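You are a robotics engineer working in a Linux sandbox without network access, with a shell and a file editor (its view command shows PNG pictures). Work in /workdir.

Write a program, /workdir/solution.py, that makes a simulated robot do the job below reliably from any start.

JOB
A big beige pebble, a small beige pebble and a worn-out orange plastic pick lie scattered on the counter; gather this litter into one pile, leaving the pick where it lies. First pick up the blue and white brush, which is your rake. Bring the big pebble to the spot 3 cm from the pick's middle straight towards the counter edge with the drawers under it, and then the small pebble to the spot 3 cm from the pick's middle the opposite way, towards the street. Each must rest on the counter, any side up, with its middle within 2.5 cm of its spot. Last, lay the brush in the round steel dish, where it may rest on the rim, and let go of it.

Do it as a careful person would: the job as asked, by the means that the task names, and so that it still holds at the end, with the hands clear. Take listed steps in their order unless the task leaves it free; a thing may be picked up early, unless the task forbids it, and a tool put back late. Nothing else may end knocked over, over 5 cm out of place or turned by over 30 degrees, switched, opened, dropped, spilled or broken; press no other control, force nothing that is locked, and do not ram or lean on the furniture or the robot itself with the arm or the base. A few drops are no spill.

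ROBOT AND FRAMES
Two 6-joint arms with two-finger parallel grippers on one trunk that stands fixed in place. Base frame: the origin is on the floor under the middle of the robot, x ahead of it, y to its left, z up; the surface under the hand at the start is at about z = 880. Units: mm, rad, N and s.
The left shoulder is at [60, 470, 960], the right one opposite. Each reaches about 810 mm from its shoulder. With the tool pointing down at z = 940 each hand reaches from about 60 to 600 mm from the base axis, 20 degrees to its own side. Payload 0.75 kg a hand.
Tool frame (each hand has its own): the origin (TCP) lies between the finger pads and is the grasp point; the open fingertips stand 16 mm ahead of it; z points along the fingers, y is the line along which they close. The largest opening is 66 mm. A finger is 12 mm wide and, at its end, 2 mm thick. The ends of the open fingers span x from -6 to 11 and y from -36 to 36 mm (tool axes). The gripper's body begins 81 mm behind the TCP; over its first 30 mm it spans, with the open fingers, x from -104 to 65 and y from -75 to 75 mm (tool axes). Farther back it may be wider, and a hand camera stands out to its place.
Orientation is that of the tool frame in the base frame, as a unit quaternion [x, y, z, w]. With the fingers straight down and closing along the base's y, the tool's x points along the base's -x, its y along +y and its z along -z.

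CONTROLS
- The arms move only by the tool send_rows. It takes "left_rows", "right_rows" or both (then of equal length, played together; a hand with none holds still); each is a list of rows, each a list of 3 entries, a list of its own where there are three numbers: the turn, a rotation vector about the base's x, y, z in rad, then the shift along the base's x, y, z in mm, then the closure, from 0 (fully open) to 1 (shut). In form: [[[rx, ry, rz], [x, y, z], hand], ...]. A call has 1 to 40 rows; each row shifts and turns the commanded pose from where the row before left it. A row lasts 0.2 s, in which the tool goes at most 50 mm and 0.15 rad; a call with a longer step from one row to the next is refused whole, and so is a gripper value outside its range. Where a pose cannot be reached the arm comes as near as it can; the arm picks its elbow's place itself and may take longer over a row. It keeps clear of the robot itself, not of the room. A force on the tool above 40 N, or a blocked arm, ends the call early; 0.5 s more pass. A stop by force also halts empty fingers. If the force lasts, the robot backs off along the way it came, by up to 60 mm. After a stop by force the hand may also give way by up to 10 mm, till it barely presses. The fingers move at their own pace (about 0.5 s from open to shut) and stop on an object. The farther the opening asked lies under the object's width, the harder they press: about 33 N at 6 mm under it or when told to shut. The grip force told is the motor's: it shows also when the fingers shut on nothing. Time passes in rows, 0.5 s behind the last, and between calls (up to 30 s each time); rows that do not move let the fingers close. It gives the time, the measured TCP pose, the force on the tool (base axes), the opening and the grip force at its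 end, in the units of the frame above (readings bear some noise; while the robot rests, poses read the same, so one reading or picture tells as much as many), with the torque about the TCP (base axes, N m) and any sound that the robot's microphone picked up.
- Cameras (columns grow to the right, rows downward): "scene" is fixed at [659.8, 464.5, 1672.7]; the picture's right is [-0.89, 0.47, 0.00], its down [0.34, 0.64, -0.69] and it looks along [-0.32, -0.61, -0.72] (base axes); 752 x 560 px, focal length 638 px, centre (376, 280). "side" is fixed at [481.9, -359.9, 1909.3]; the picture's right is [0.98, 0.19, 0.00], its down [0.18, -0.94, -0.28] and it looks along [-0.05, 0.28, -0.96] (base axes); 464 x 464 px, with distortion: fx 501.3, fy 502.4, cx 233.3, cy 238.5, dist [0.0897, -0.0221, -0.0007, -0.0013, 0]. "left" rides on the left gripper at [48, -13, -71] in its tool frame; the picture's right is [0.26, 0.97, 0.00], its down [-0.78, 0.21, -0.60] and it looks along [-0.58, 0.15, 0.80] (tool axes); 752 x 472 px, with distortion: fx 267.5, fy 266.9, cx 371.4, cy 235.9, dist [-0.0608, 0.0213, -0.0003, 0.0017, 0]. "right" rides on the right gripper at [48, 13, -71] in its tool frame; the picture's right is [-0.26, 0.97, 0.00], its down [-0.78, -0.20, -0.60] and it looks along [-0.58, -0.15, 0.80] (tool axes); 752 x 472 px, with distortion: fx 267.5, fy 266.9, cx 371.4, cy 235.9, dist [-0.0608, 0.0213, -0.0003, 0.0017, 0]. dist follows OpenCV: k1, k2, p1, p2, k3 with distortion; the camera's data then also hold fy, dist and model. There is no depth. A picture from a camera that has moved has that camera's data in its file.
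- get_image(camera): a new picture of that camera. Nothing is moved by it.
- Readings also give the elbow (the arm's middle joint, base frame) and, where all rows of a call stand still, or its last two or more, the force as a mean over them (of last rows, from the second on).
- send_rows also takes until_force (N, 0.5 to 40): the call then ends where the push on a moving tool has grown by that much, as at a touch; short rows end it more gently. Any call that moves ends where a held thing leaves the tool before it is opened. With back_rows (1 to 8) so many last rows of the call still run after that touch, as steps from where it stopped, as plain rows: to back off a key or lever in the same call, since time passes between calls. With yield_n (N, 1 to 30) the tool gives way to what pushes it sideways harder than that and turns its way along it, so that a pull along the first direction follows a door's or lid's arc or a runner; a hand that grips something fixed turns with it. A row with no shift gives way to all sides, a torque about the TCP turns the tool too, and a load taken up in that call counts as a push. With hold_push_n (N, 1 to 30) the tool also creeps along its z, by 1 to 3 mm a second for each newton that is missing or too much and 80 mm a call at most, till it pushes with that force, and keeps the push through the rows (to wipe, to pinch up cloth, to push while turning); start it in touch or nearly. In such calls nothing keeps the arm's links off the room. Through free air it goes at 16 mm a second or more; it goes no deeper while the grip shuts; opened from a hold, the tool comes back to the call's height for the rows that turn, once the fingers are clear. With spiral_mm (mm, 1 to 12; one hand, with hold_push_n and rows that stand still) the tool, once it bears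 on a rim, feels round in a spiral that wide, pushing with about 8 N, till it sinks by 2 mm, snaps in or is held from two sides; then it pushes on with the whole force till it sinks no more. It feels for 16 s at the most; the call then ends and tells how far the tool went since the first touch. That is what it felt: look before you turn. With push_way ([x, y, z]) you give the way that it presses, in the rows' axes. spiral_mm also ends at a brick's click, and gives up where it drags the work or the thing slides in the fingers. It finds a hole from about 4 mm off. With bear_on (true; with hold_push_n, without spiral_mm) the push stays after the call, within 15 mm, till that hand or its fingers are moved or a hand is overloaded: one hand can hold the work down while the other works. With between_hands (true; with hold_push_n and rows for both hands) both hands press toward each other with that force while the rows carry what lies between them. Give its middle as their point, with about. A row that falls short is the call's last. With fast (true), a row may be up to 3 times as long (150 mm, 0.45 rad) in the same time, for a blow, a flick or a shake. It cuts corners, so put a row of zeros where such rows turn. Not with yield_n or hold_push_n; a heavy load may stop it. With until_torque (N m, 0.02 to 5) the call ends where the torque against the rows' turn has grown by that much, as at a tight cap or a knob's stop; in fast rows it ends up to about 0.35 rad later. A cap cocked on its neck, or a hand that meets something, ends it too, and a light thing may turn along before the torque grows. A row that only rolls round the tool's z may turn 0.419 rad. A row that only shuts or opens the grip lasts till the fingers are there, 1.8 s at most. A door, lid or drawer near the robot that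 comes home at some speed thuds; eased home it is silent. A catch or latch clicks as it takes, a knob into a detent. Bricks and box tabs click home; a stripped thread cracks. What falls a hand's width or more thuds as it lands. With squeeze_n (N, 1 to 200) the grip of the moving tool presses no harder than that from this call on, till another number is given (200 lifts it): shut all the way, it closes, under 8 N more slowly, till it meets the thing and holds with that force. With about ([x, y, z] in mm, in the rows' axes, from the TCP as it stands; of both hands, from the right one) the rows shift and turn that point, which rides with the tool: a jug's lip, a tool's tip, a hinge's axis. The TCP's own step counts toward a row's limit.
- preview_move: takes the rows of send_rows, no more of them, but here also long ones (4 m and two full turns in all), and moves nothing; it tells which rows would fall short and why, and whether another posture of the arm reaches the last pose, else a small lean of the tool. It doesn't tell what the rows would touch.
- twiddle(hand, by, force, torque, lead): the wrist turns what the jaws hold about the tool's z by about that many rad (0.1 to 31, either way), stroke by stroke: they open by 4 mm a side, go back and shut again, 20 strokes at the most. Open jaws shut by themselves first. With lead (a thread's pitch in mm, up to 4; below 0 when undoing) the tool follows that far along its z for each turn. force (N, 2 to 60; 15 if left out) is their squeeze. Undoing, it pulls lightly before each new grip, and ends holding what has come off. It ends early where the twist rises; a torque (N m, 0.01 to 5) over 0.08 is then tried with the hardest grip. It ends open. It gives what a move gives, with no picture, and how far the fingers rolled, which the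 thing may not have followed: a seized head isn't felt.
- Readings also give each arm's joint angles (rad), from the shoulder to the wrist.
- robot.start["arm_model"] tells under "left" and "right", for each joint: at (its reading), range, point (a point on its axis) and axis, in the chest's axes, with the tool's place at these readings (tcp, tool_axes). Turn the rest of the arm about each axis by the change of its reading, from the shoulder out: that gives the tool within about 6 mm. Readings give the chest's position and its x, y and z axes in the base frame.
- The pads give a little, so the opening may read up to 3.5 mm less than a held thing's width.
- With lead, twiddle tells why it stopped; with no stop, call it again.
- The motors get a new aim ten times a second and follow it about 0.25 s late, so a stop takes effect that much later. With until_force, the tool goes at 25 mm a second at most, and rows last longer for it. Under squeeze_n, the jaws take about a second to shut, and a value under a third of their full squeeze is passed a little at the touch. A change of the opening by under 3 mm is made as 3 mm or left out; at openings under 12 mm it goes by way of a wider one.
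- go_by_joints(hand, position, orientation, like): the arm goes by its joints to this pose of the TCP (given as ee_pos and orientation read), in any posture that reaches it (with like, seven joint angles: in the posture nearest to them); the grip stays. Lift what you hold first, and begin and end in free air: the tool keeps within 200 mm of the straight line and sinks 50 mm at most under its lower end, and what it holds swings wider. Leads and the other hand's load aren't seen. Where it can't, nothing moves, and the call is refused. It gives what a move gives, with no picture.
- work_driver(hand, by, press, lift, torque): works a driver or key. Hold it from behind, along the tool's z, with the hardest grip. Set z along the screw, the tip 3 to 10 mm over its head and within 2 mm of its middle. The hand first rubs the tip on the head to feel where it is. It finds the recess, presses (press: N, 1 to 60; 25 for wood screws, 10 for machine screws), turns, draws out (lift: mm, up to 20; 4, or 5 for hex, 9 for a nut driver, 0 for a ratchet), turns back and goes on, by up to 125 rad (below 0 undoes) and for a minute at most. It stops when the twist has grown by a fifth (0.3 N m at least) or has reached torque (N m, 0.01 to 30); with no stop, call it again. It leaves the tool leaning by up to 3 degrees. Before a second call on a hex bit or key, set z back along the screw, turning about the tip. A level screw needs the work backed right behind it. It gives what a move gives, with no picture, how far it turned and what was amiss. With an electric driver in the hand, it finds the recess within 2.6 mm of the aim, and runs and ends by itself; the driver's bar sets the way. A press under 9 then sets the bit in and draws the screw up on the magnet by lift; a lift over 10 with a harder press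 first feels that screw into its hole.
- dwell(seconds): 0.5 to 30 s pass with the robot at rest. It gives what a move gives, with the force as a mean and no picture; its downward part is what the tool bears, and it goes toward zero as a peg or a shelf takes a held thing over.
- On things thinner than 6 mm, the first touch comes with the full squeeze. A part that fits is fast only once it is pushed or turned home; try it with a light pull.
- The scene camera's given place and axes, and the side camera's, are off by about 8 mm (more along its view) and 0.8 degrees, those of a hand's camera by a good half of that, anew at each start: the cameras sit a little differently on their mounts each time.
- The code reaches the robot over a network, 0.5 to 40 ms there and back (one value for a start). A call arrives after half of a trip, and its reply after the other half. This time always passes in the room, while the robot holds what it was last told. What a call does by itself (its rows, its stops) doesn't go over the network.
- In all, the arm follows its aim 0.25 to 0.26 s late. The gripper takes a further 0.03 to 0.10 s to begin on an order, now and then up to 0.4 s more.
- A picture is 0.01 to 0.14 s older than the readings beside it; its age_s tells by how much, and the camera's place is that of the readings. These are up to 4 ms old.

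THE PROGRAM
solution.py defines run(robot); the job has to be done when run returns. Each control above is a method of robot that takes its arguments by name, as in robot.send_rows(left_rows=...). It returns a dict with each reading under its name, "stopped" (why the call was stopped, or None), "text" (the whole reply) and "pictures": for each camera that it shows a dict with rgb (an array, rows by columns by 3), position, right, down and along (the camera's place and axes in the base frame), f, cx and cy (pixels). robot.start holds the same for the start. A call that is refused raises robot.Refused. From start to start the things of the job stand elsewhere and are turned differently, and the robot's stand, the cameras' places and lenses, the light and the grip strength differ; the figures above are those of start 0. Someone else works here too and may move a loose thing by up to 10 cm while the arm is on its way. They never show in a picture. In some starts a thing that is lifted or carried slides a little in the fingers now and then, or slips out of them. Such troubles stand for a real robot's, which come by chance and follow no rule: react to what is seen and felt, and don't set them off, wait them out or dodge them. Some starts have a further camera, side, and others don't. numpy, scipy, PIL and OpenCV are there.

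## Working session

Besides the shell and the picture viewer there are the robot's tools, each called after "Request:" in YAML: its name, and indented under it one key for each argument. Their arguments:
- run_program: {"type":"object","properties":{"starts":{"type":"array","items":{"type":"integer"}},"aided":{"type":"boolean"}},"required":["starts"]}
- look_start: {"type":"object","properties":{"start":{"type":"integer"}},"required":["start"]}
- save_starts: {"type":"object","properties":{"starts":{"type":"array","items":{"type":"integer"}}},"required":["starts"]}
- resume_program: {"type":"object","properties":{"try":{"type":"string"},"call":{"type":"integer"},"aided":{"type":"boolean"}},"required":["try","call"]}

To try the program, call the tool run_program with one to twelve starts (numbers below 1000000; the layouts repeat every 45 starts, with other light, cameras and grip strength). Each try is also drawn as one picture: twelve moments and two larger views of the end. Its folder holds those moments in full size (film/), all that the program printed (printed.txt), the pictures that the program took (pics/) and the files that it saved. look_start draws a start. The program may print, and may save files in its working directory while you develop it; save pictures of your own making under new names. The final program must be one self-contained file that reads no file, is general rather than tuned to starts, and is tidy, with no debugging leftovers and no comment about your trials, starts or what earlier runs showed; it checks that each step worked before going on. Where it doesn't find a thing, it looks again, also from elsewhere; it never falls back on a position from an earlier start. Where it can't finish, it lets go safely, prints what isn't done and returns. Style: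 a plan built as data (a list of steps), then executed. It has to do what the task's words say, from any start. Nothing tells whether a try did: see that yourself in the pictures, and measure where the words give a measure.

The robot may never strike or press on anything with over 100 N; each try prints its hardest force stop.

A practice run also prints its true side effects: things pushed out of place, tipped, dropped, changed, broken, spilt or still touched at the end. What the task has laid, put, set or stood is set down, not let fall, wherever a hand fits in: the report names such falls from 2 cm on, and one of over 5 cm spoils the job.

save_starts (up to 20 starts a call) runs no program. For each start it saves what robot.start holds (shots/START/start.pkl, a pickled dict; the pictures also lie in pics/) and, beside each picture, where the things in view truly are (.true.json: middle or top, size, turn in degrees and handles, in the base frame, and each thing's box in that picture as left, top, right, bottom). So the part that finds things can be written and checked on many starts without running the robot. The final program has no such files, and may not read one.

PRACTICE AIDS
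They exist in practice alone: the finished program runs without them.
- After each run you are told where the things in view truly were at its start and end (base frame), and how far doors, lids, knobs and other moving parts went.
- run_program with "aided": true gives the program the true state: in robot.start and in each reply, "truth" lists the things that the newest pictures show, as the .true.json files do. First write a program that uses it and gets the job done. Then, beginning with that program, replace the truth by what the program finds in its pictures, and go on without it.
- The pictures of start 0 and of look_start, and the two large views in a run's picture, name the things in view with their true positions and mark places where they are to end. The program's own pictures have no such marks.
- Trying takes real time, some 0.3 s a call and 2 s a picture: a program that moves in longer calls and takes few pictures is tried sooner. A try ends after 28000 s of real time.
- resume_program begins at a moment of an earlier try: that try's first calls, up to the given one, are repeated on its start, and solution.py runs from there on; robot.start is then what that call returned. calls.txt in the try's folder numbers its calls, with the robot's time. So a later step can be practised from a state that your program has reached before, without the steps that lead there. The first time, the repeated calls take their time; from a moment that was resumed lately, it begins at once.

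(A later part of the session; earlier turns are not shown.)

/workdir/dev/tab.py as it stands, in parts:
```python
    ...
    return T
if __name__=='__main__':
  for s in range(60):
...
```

```bash
cd /workdir; cat > dev/mont.py <<'E'
import sys,cv2,numpy as np
def mont(files,out,cols=3,scale=0.66,labels=None):
    ims=[]
    for i,f in enumerate(files):
        im=cv2.imread(f) if isinstance(f,str) else f
        im=cv2.resize(im,None,fx=scale,fy=scale,interpolation=cv2.INTER_AREA if scale<1 else cv2.INTER_CUBIC)
        lab=labels[i] if labels else (f[-30:] if isinstance(f,str) else str(i))
        cv2.putText(im,str(lab),(3,14),0,0.45,(0,255,255),1)
        ims.append(im)
    h=max(i.shape[0] for i in ims); w=max(i.shape[1] for i in ims)
    rows=(len(ims)+cols-1)//cols
    M=np.zeros((rows*h,cols*w,3),np.uint8)
    for k,im in enumerate(ims):
        r,c=divmod(k,cols); M[r*h:r*h+im.shape[0],c*w:c*w+im.shape[1]]=im
    cv2.imwrite(out,M)
if __name__=='__main__':
    mont(sys.argv[4:],sys.argv[1],int(sys.argv[2]),float(sys.argv[3]))
E
mkdir -p view; python3 dev/mont.py view/a.png 3 0.7 shots/{1,2,3,4,5,6,7,8,9}/pics/000_scene.png;  python3 dev/mont.py view/b.png 4 0.9 shots/{1,2,3,4,5,6,7,8}/pics/000_side.png
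python3 - <<'E'
import pickle,numpy as np
np.set_printoptions(suppress=True,precision=2)
for s in list(range(0,60,3)):
    d=pickle.load(open(f'shots/{s}/start.pkl','rb'))
    p=d['pictures']
    print(s,d['left_ee_pos'],d['right_ee_pos'],p['scene']['position'],p['scene']['along'],p['scene']['f'],p['side']['position'],p['side']['along'],p['side']['f'],p['right']['f'])
E
```

```text
0 [285.2, 50.9, 1047.1] [350.5, -228.4, 1048.8] [ 659.8  464.5 1672.7] [-0.32 -0.61 -0.72] 638.1 [ 481.9 -359.9 1909.3] [-0.05  0.28 -0.96] 501.3 267.5
3 [289.9, 10.6, 1045.9] [296.6, -194.2, 1114.6] [ 686.   405.6 1676.7] [-0.32 -0.62 -0.72] 692.0 [ 990.1 -409.  1676.9] [-0.66  0.25 -0.71] 600.0 267.5
6 [288.0, 34.0, 1046.2] [401.1, -350.0, 1048.8] [ 825.3  293.9 1730.8] [-0.55 -0.41 -0.73] 769.3 [ 312.1  -90.5 1938.4] [ 0.02  0.07 -1.  ] 447.4 267.5
9 [334.8, 116.0, 1047.3] [261.9, -124.9, 1094.1] [ 635.3  459.5 1651.2] [-0.2  -0.63 -0.75] 769.3 [1162.3  256.6 1909.2] [-0.62 -0.28 -0.73] 619.9 267.5
12 [320.4, 151.5, 1048.1] [260.0, -129.2, 1106.8] [ 558.   119.9 1838.9] [-0.24 -0.21 -0.95] 769.3 [1124.8  309.5 1863.1] [-0.65 -0.3  -0.7 ] 619.9 267.5
15 [281.8, 70.1, 1047.3] [415.7, -275.9, 1048.1] [ 782.6  389.5 1585.4] [-0.5  -0.57 -0.66] 714.3 [1168.8  837.9 2047.8] [-0.47 -0.61 -0.64] 619.9 267.5
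18 [287.2, 42.8, 1046.8] [393.4, -339.0, 1098.6] [ 556.9  350.9 1751.7] [-0.27 -0.54 -0.8 ] 645.1 [ 902.5 -340.7 1751.8] [-0.59  0.16 -0.79] 511.8 267.5
21 [288.2, 31.2, 1046.5] [281.1, -215.8, 1125.8] [ 697.5  553.1 1544.9] [-0.3  -0.76 -0.57] 769.3 [1376.1  801.4 1976.3] [-0.58 -0.58 -0.57] 619.9 267.5
24 [285.6, 51.3, 1082.8] [292.6, -199.3, 1112.1] [ 324.9  566.4 1446. ] [-0.   -0.84 -0.54] 769.3 [ 993.8  203.7 1446.1] [-0.77 -0.36 -0.53] 536.4 267.5
27 [288.8, 21.5, 1046.4] [336.7, -301.6, 1121.0] [ 957.5 -165.5 1700.7] [-0.63 -0.01 -0.78] 688.2 [ 402.2  369.7 1701.3] [-0.06 -0.59 -0.8 ] 414.8 267.5
30 [283.4, 63.3, 1071.5] [320.8, -268.3, 1107.0] [1054.   498.7 1193.6] [-0.76 -0.62 -0.19] 736.3 [ 337.3  850.4 1860.8] [-0.02 -0.74 -0.67] 599.5 267.5
33 [282.7, 65.2, 1046.8] [303.6, -182.8, 1120.5] [ 705.1  595.  1501.7] [-0.28 -0.79 -0.54] 769.3 [ 386.2 1284.6 1883.2] [ 0.04 -0.85 -0.53] 619.9 267.5
36 [332.4, 123.9, 1047.8] [337.7, -247.1, 1092.6] [1045.9   70.2 1507.2] [-0.8  -0.19 -0.57] 769.3 [ 897.2  727.  1728.2] [-0.41 -0.68 -0.6 ] 619.9 267.5
39 [283.2, 65.1, 1047.5] [289.8, -204.0, 1113.6] [ 631.9  370.1 1702.5] [-0.22 -0.59 -0.78] 729.6 [ 965.  -329.  1702.5] [-0.61  0.19 -0.77] 593.5 267.5
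42 [288.4, 27.6, 1046.3] [282.0, -309.8, 1177.5] [ 544.9   19.9 1897. ] [-0.28 -0.12 -0.95] 717.5 [1119.9  316.8 1915.9] [-0.65 -0.31 -0.69] 619.9 267.5
45 [288.1, 35.0, 1046.6] [437.1, -329.6, 1048.4] [ 261.2  623.1 1496.5] [ 0.09 -0.83 -0.55] 753.5 [1066.1  313.5 1496.6] [-0.72 -0.43 -0.54] 502.7 267.5
48 [289.6, 18.0, 1046.2] [300.9, -291.4, 1177.8] [ 593.7  404.4 1707.1] [-0.23 -0.62 -0.76] 682.4 [ 884.5 -518.8 1706.7] [-0.51  0.32 -0.8 ] 435.1 267.5
51 [282.2, 67.6, 1086.0] [331.7, -255.8, 1117.4] [ 907.9  392.2 1602.7] [-0.61 -0.51 -0.61] 769.3 [ 460.3  887.2 1863.1] [-0.07 -0.73 -0.68] 619.9 267.5
54 [334.0, 118.6, 1047.4] [361.6, -210.3, 1047.9] [ 660.   429.2 1667.3] [-0.23 -0.6  -0.76] 769.3 [ 799.3 -466.1 1666.9] [-0.43  0.42 -0.8 ] 424.1 267.5
57 [334.8, 115.7, 1047.8] [311.0, -169.7, 1090.1] [ 855.6  114.6 1685.7] [-0.6  -0.22 -0.77] 769.3 [ 679.7 -468.2 1685.1] [-0.33  0.46 -0.82] 461.1 267.5
```

View /workdir/view/a.png

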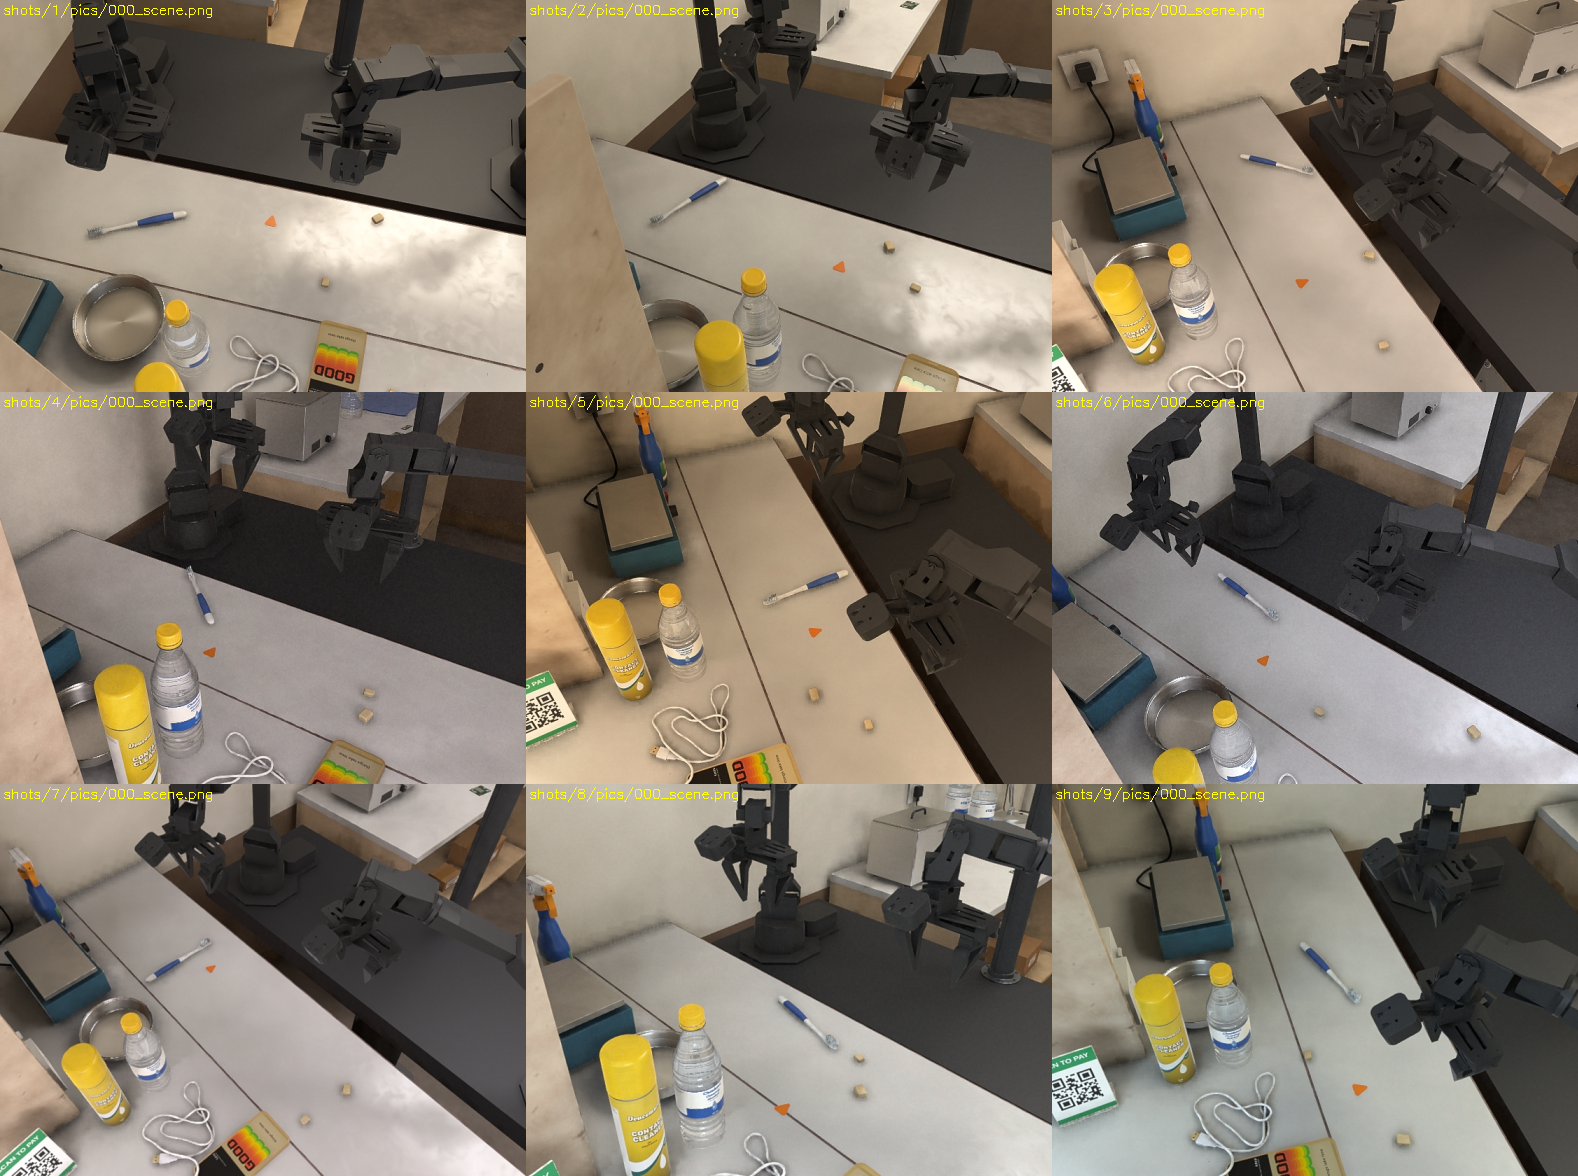

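View /workdir/view/b.png

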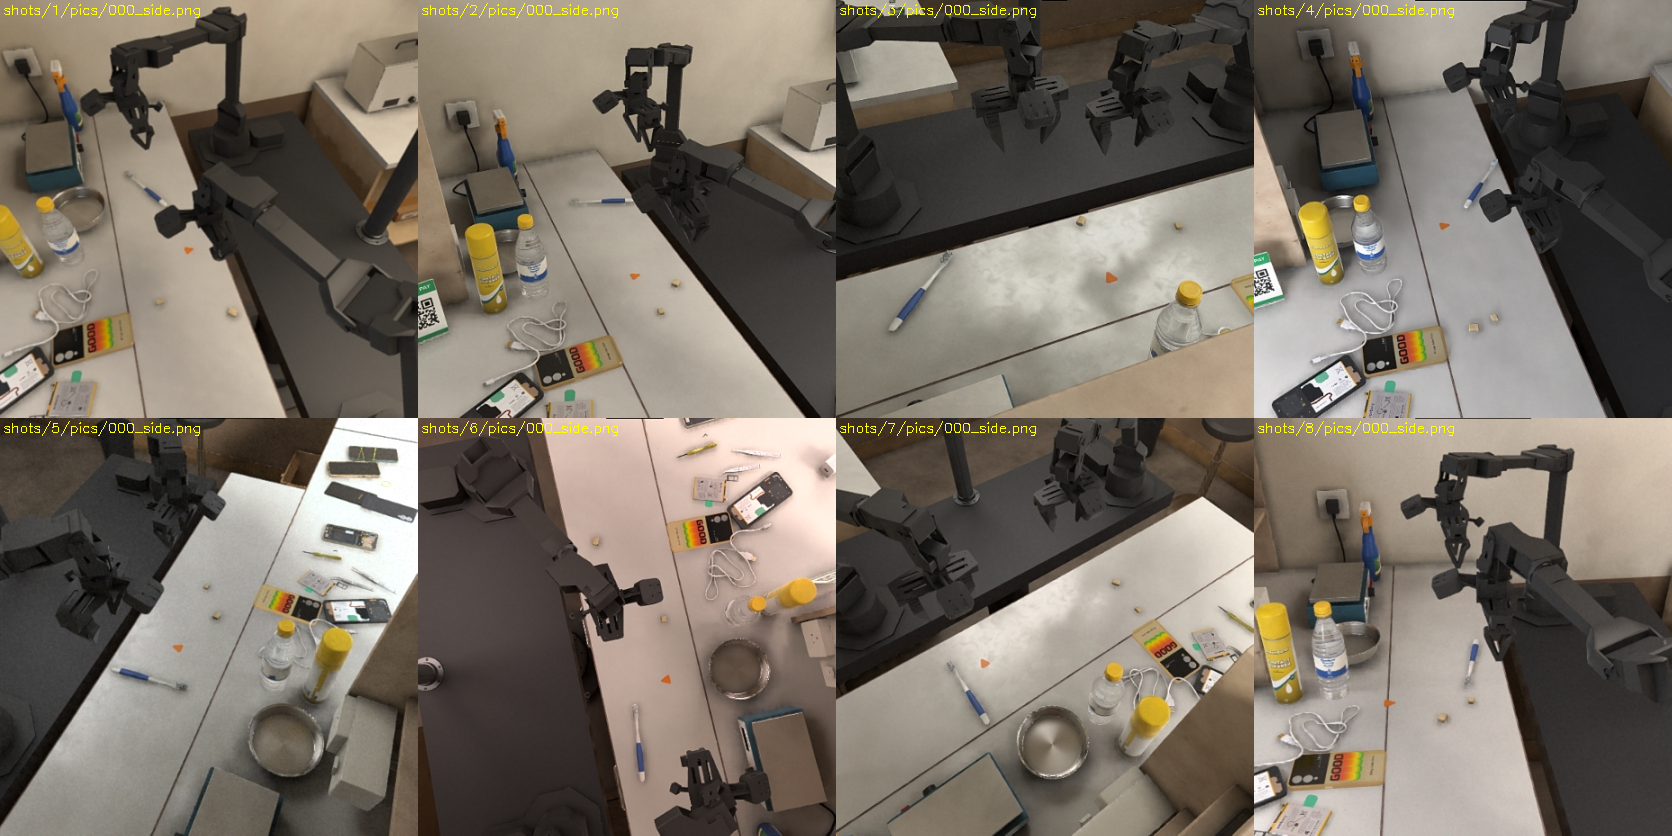

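```bash
cd /workdir; cat > dev/cam.py <<'E'
import numpy as np, json, pickle, cv2
def Rof(p): return np.array([p['right'],p['down'],p['along']],float)
def proj(p,X,R=None,C=None):
    X=np.atleast_2d(np.asarray(X,float))
    R=Rof(p) if R is None else R; C=np.asarray(p['position']) if C is None else C
    c=(X-C)@R.T; x=c[:,0]/c[:,2]; y=c[:,1]/c[:,2]
    if 'dist' in p:
        k1,k2,p1,p2,k3=p['dist']; r2=x*x+y*y; g=1+k1*r2+k2*r2*r2+k3*r2**3
        x,y=x*g+2*p1*x*y+p2*(r2+2*x*x), y*g+p1*(r2+2*y*y)+2*p2*x*y
    return np.c_[p['cx']+p['f']*x,p['cy']+p.get('fy',p['f'])*y]
def ray(p,uv):
    uv=np.atleast_2d(np.asarray(uv,float))
    K=np.array([[p['f'],0,p['cx']],[0,p.get('fy',p['f']),p['cy']],[0,0,1]])
    n=cv2.undistortPoints(uv.reshape(-1,1,2),K,np.array(p.get('dist',[0]*5),float)).reshape(-1,2)
    d=np.c_[n,np.ones(len(n))]@Rof(p)
    return d/np.linalg.norm(d,axis=1)[:,None]
def plane(p,uv,z):
    d=ray(p,uv); C=np.asarray(p['position']); return C+d*((z-C[2])/d[:,2])[:,None]
E
python3 - <<'E'
import sys; sys.path.insert(0,'dev')
from cam import *
np.set_printoptions(suppress=True,precision=1,linewidth=200)
for s in range(0,24):
    d=pickle.load(open(f'shots/{s}/start.pkl','rb'))
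    out=[]
    for c in ['scene','side','left','right']:
        if c not in d['pictures']: continue
        p=d['pictures'][c]
        o=[]
        for t in json.load(open(f'shots/{s}/pics/000_{c}.true.json'))['things']:
            if t['name'] in('pebble','orange opening pick') and 'box' in t:
                b=t['box']; uv=[(b[0]+b[2])/2,(b[1]+b[3])/2]
                e=plane(p,uv,t['centre'][2])[0]-t['centre']
                o.append('(%d,%d)'%(round(e[0]),round(e[1])))
        out.append(c+' '+''.join(o))
    print(s,' | '.join(out))
E
```

```text
0 scene (12,9)(9,9)(13,15) | side (-5,-4)(-8,-3)(-3,2) | left (-1,-12)(-3,-20)(-3,-23) | right (-12,-4)
1 scene (-6,-22)(-3,-22)(-3,-26) | side (-1,1)(0,1)(0,2) | left (5,8)(1,0)(-4,5) | right (5,-7)
2 scene (0,-4)(-1,-4)(2,-5) | side (-5,1)(-5,2)(-2,1) | left (18,19)(19,28)(27,29) | right (16,-44)(10,-51)(15,-37)
3 scene (11,-5)(11,-3)(14,-3) | side (-15,6)(-15,8)(-11,8) | left (3,4)(13,5)(9,2) | right (-13,-5)(-21,-5)
4 scene (-18,-18)(-18,-18)(-16,-27) | side (6,-3)(5,-3)(7,-2) | left (11,0)(9,2) | right (-7,23)(-8,21)(3,10)
5 scene (3,8)(4,8)(6,12) | side (2,-2)(3,-1)(4,-2) | left (3,0)(-1,-1)(7,-2) | right (22,18)(21,20)(18,11)
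6 scene (-4,0)(-5,1)(-2,2) | side (-3,2)(-1,-2)(-1,-1) | left (-15,-18)(-8,-14) | right (-2,-19)
7 scene (-16,17)(-15,17)(-13,18) | side (3,0)(4,0)(10,0) | left (-6,11)(-4,21)(28,18) | right (-5,3)
8 scene (-7,-18)(-6,-17)(-5,-18) | side (1,-18)(0,-19)(3,-18) | left (-4,8)(1,4)(-5,18) | right (4,-4)(3,-2)
9 scene (15,5)(11,6)(14,8) | side (1,6)(1,7)(3,5) | left (0,-2)(-1,-1) | right (11,-19)(16,-16)
10 scene (-17,50)(-21,53)(-20,61) | side (9,20)(7,19)(10,23) | left  | right (-6,5)
11 scene (-23,-18)(-20,-23)(-22,-25) | side (8,5)(8,4)(12,4) | left (13,-9)(11,-18)(0,-10) | right (-14,9)
12 scene (-14,18)(-11,20)(-8,18) | side (-11,-8)(-10,-7)(-8,-11) | left (-6,-14) | right (8,-23)(-7,-24)
13 scene (-6,-18)(-6,-16)(4,-15) | side (7,-3)(8,-3)(6,-5) | left (5,-13)(7,-14) | right (-14,-13)(-18,-14)
14 scene (1,-8)(2,-7)(3,-10) | side (12,-5)(11,-5)(13,-5) | left (6,-12)(10,-14)(12,-20) | right (20,-2)(21,-5)
15 scene (-15,-11)(-15,-10)(-12,-11) | side (-3,-13)(-3,-9)(0,-11) | left (-10,-11)(-15,-10) | right (-34,-26)
16 scene (-1,5)(-2,3)(0,5) | side (3,0)(3,-1)(5,-1) | left (-16,-9)(-22,-7) | right (2,36)(-5,21)
17 scene (-5,11)(-6,12)(-2,15) | side (-5,0)(-4,1) | left (-15,-2)(-15,1)(-7,-3) | right (-4,11)(-5,5)
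18 scene (-1,-3)(-1,-3)(2,1) | side (-3,1)(-3,2)(-1,4) | left (-1,14)(1,14) | right (-5,-23)
19 scene (4,4)(1,6)(8,5) | side (-11,-10)(-9,-12)(-9,-13) | left (2,3)(3,0)(1,2) | right (5,-1)
20 scene (8,-6)(9,-6)(12,-7) | side (-4,2)(-4,3)(-3,5) | left (9,-6)(11,-2)(8,-9) | right (-13,5)(-14,3)(-5,7)
21 scene (-3,-6)(1,-1)(3,-4) | side (15,3)(11,0)(15,1) | left (1,-3)(7,2)(8,-1) | right (31,-10)(25,-3)
22 scene (-1,1)(-2,0)(2,2) | side (-12,-4)(-13,-5)(-10,-2) | left (-1,9)(3,17)(6,12) | right (-4,22)
23 scene (-5,-1)(-3,1)(1,-3) | side (-3,7)(-4,7) | left (-10,0)(-14,-1) | right (4,14)
```

```bash
cd /workdir; cat > solution.py <<'E'
import numpy as np, pickle, time
from scipy.spatial.transform import Rotation as Rot
LOG=[]
def keep(tag,r):
    LOG.append((tag,{k:v for k,v in r.items()}))
    return r
def run(robot):
    np.set_printoptions(suppress=True,precision=1,linewidth=200)
    st={'r':robot.start}
    keep('start',robot.start)
    def pose(h): 
        r=st['r']; return np.array(r[h+'_ee_pos']),Rot.from_quat(r[h+'_orientation'])
    cmd={h:list(pose(h)) for h in('left','right')}
    def go(h,p,R,g,tag,**k):
        p0,R0=cmd[h]; dp=np.array(p)-p0; dr=(R*R0.inv()).as_rotvec()
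        n=int(max(1,np.ceil(np.linalg.norm(dp)/25),np.ceil(np.linalg.norm(dr)/0.1)))
        rows=[[list(dr/n),list(dp/n),g]]*n+[[[0,0,0],[0,0,0],g]]*2
        t=time.time()
        r=robot.send_rows(**{h+'_rows':rows},**k); st['r']=r; keep(tag,r); cmd[h]=[np.array(p,float),R]
        q,Q=pose(h)
        print(tag,'err',q-p,np.degrees((Q*R.inv()).as_rotvec()),'F',r[h+'_wrist_force'],'w',r[h+'_width'],r['stopped'],list(r.get('pictures',{})),'%.1fs'%(time.time()-t),r['clock'])
        return r
    def pic(c,tag):
        t=time.time(); r=robot.get_image(camera=c); keep(tag,r); print('pic',c,'%.1f'%(time.time()-t),[k for k in r]); return r
    D=Rot.from_quat([0,1,0,0])
    def ori(yaw,lean=0): return Rot.from_euler('z',yaw)*Rot.from_euler('y',-lean)*D
    T={t['name']:t for t in robot.start['truth']}
    b=T['board brush']; c=np.array(b['centre']); yaw=np.radians(b['yaw']); u=np.array([np.cos(yaw),np.sin(yaw),0])
    r=go('left',[250,250,1100],D,0,'left away')
    print(r['text'])
    go('right',c+[0,0,150]-u*30,ori(yaw),0,'above'); pic('right','a')
    go('right',c+[0,0,60]+u*60,ori(yaw),0,'head'); pic('right','b')
    go('right',c+[0,0,50]-u*20,ori(yaw),0,'handle'); pic('right','c')
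    go('right',c+[0,0,70]+u*70,ori(yaw+np.pi/2,0.5),0,'sideview'); pic('right','d')
    go('right',c+[0,0,60]-u*70,ori(yaw,0.5),0,'lean'); pic('right','e')
    go('right',c+[0,0,60]-u*70,ori(yaw,0.5),0.78,'half'); pic('right','f'); pic('scene','g')
    r=go('right',c+[0,0,60]-u*70,ori(yaw,0.5),1,'shut'); pic('right','h')
    print(r['text'])
    print(robot.preview_move(right_rows=[[[0,0,0],[0,600,0],1]])['text'])
    pickle.dump(LOG,open('log.pkl','wb'))
E
```

```text
(no output)
```

Request:
run_program:
  starts: [5]
  aided: true

```text
start 5: the program ran to its end; ended at 20 s after 17 calls; force stops 0; side effects: board brush lies in screw dish, not on its rim; picture: runs/004_start5/film.png
truly, at the start (base frame, mm): board brush middle [340.0, -230.0, 888.0], turned 5.0 degrees; pebble middle [417.0, 0.0, 885.0], turned 80.0 degrees; repair counter middle [636.0, 126.0, 441.0], turned -90.0 degrees; pebble middle [354.0, 83.0, 884.0], turned -100.0 degrees; steel parts dish middle [668.0, -264.0, 901.0], turned -79.0 degrees; orange opening pick middle [363.0, -125.0, 880.0], turned -90.0 degrees; yellowed printed case middle [574.0, 104.0, 885.0], turned -91.0 degrees; lid middle [605.0, -128.0, 1090.0], turned 180.0 degrees; tool drawer middle [417.0, -63.0, 761.0], slid to 0.0 (shut 0.0, open 340.0); cleaning alcohol bottle middle [605.0, -128.0, 986.0], turned 180.0 degrees; white usb cable middle [623.0, 0.0, 885.0]; heater temperature dial middle [546.0, -510.0, 917.0], turned to 0.0 degrees (shut -135.0, open 135.0); silver foil battery middle [625.0, 199.0, 885.0], turned -109.0 degrees; lid middle [700.0, -122.0, 1070.0], turned 180.0 degrees; heater switch middle [550.0, -558.0, 918.0], turned to -9.0 degrees (shut -9.0,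 open 9.0); screen heater middle [625.0, -485.0, 926.0], turned -90.0 degrees
truly, at the end (base frame, mm): board brush middle [340.0, -230.0, 888.0], turned 5.0 degrees; pebble middle [417.0, 0.0, 885.0], turned 80.0 degrees; repair counter middle [636.0, 126.0, 441.0], turned -90.0 degrees; pebble middle [354.0, 83.0, 884.0], turned -100.0 degrees; steel parts dish middle [668.0, -264.0, 901.0], turned -79.0 degrees; orange opening pick middle [363.0, -125.0, 880.0], turned -90.0 degrees; tool drawer middle [417.0, -63.0, 761.0], slid to 0.0 (shut 0.0, open 340.0); cleaning alcohol bottle middle [605.0, -128.0, 986.0], turned 180.0 degrees; ticket drawer middle [415.0, -515.0, 752.0], slid to 0.0 (shut 0.0, open 340.0); lid middle [605.0, -128.0, 1090.0], turned 180.0 degrees; heater temperature dial middle [546.0, -510.0, 917.0], turned to 0.0 degrees (shut -135.0, open 135.0); battery drawer middle [416.0, -63.0, 618.0], slid to 0.0 (shut 0.0, open 340.0); yellowed printed case middle [574.0, 104.0, 885.0], turned -91.0 degrees; heater switch middle [550.0, -558.0, 918.0], turned to -9.0 degrees (shut -9.0, open 9.0); screen heater middle [625.0, -485.0, 926.0], turned -90.0 degrees; white usb cable middle [623.0, 0.0, 885.0]
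truly, parts that move: tool drawer slides from 0 (shut) to 340 (open) mm: 0 at the start, 0 to 0 on the way, 0 at the end; heater temperature dial turns from -135 (shut) to 135 (open) degrees: 0 at the start, 0 to 0 on the way, 0 at the end; heater switch turns from -9 (shut) to 9 (open) degrees: -9 at the start, -9 to -9 on the way, -9 at the end; screen cleaner trigger turns from 0 (shut) to 20 (open) degrees: -0 at the start, -0 to -0 on the way, -0 at the end; ticket drawer slides from 0 (shut) to 340 (open) mm: 0 at the start, 0 to 0 on the way, 0 at the end; battery drawer slides from 0 (shut) to 340 (open) mm: 0 at the start, 0 to 0 on the way, 0 at the end; hutch socket switch turns from -8 (shut) to 8 (open) degrees: -8 at the start, -8 to -8 on the way, -8 at the end
force: [3.37, 2.71, 4.65]
right_moment: [-0.21, 0.16, 0.02]
right_width: 66.0
right_gripper_force: 0.0
right_joint angles: [0.651, -0.096, 0.0, 1.403, 0.0, 1.843, 0.648]
right_elbow: [83.9, -451.9, 1264.1]
left joints allow a turn about the tool's z of: [3.84, -2.094]
chest position: [-0.0, 0.0, 960.1]
chest axes: [[1.0, 0.0, 0.0], [0.0, 1.0, 0.0], [0.0, 0.0, 1.0]]
above err [ 0.1 -3.8  5. ] [ 0.5 -0.4 -0.3] F [1.8, 0.4, 6.8] w 66.0 None [] 2.1s 4.5
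pic right 1.3 ['stopped', 'text', 'taken', 'truth', 'pictures']
head err [-6.3 -3.5 -1.5] [-0.1  0.3 -0.2] F [-13.2, -9.2, -1.2] w 66.0 None [] 2.3s 6.6
pic right 1.8 ['stopped', 'text', 'taken', 'truth', 'pictures']
handle err [-0.1 -2.  -6. ] [-0.7  0.9 -0.1] F [11.5, 10.0, 1.1] w 66.0 None [] 1.9s 8.4
pic right 1.2 ['stopped', 'text', 'taken', 'truth', 'pictures']
sideview err [-4.4 -1.3 -0.3] [0.2 1.4 0.2] F [-14.3, -4.4, -3.5] w 66.0 None [] 4.8s 12.7
pic right 2.0 ['stopped', 'text', 'taken', 'truth', 'pictures']
lean err [-1.1 -1.9  1.5] [ 0.2 -0.3  0.4] F [1.4, -2.9, -1.8] w 66.0 None [] 4.5s 16.9
pic right 1.3 ['stopped', 'text', 'taken', 'truth', 'pictures']
half err [-2.  -2.6  1.2] [-0.3 -0.2  0.3] F [-0.8, -5.8, -2.7] w 14.9 None [] 1.4s 18.2
pic right 1.5 ['stopped', 'text', 'taken', 'truth', 'pictures']
pic scene 0.8 ['stopped', 'text', 'taken', 'truth', 'pictures']
shut err [-1.8 -2.7  1.2] [-0.1 -0.1  0.1] F [-2.4, -1.9, -1.7] w 0.0 None [] 1.4s 19.6
pic right 1.2 ['stopped', 'text', 'taken', 'truth', 'pictures']
clock: 19.6
left_ee_pos: [249.7, 248.3, 1104.2]
left_orientation: [-0.002, 1.0, 0.001, -0.002]
left_wrist_force: [4.5, -5.6, 1.5]
left_mean force: [4.78, -5.9, 1.61]
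left_moment: [-0.04, -0.14, 0.06]
left_width: 66.0
left_gripper_force: 0.0
left_joint angles: [0.862, -0.211, 0.0, 1.655, 0.002, 1.703, 0.864]
left_elbow: [56.9, 474.1, 1266.0]
right_ee_pos: [268.5, -238.8, 949.2]
right_orientation: [-0.043, 0.968, 0.01, 0.248]
right_wrist_force: [-2.4, -1.9, -1.7]
right_mean force: [-2.32, -2.56, -1.69]
right_moment: [-0.25, -0.04, -0.15]
right_width: 0.0
right_gripper_force: 26.1
right_joint angles: [1.103, -0.244, 0.0, 2.304, -0.559, 0.883, 1.33]
right_elbow: [53.1, -483.0, 1265.0]
right joints allow a turn about the tool's z of: [1.745, -4.363]
chest position: [-0.0, 0.0, 960.1]
chest axes: [[1.0, 0.0, 0.0], [0.0, 1.0, 0.0], [0.0, 0.0, 1.0]]
right hand would fall short: row 1 (row 1: the arm is stretched; short by 255.0 mm and 0.0 rad; no clear posture reaches the last pose from here)
```

```bash
cd /workdir; ls -R runs/004_start5 | head -60; cat runs/004_start5/calls.txt; head -30 runs/004_start5/printed.txt; python3 dev/mont.py view/a.png 2 1.0 $(ls runs/004_start5/pics/*right.png | tail -n 7)
```

```text
runs/004_start5:
calls.txt
film
film.png
log.pkl
pics
printed.txt
solution.py

runs/004_start5/film:
00_0s.png
01_0s.png
02_7s.png
03_7s.png
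04_13s.png
05_13s.png
06_18s.png
07_18s.png
08_18s.png
09_18s.png
10_20s.png
11_20s.png

runs/004_start5/pics:
000_left.json
000_left.png
000_right.json
000_right.png
000_scene.json
000_scene.png
000_side.json
000_side.png
003_right.json
003_right.png
006_right.json
006_right.png
008_right.json
008_right.png
011_right.json
011_right.png
013_right.json
013_right.png
016_right.json
016_right.png
017_scene.json
017_scene.png
019_right.json
019_right.png
1 2.6 s send_rows
2 4.5 s send_rows
3 4.5 s get_image
4 6.6 s send_rows
5 6.6 s get_image
6 8.4 s send_rows
7 8.4 s get_image
8 12.7 s send_rows
9 12.7 s get_image
10 16.9 s send_rows
11 16.9 s get_image
12 18.2 s send_rows
13 18.2 s get_image
14 18.2 s get_image
15 19.6 s send_rows
16 19.6 s get_image
17 19.6 s preview_move
left away err [ 1.1 -3.4  4.1] [0.1 0.1 0.2] F [7.3, -11.2, 4.9] w 66.0 None [] 3.5s 2.6
clock: 2.6
left_ee_pos: [251.1, 246.6, 1104.1]
left_orientation: [-0.002, 1.0, 0.001, -0.001]
left_wrist_force: [7.3, -11.2, 4.9]
left_mean force: [7.83, -10.31, 4.91]
left_moment: [-0.27, -0.33, 0.04]
left_width: 66.0
left_gripper_force: 0.1
left_joint angles: [0.862, -0.206, 0.0, 1.649, 0.002, 1.7, 0.866]
left_elbow: [58.0, 472.0, 1265.8]
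right_ee_pos: [313.4, -277.5, 1142.4]
right_orientation: [-0.001, 1.0, -0.003, -0.003]
right_wrist_force: [2.5, 3.0, 4.6]
right_mean force: [3.37, 2.71, 4.65]
right_moment: [-0.21, 0.16, 0.02]
right_width: 66.0
right_gripper_force: 0.0
right_joint angles: [0.651, -0.096, 0.0, 1.403, 0.0, 1.843, 0.648]
right_elbow: [83.9, -451.9, 1264.1]
left joints allow a turn about the tool's z of: [3.84, -2.094]
chest position: [-0.0, 0.0, 960.1]
chest axes: [[1.0, 0.0, 0.0], [0.0, 1.0, 0.0], [0.0, 0.0, 1.0]]
above err [ 0.1 -3.8  5. ] [ 0.5 -0.4 -0.3] F [1.8, 0.4, 6.8] w 66.0 None [] 2.1s 4.5
pic right 1.3 ['stopped', 'text', 'taken', 'truth', 'pictures']
head err [-6.3 -3.5 -1.5] [-0.1  0.3 -0.2] F [-13.2, -9.2, -1.2] w 66.0 None [] 2.3s 6.6
pic right 1.8 ['stopped', 'text', 'taken', 'truth', 'pictures']
handle err [-0.1 -2.  -6. ] [-0.7  0.9 -0.1] F [11.5, 10.0, 1.1] w 66.0 None [] 1.9s 8.4
pic right 1.2 ['stopped', 'text', 'taken', 'truth', 'pictures']
sideview err [-4.4 -1.3 -0.3] [0.2 1.4 0.2] F [-14.3, -4.4, -3.5] w 66.0 None [] 4.8s 12.7
```

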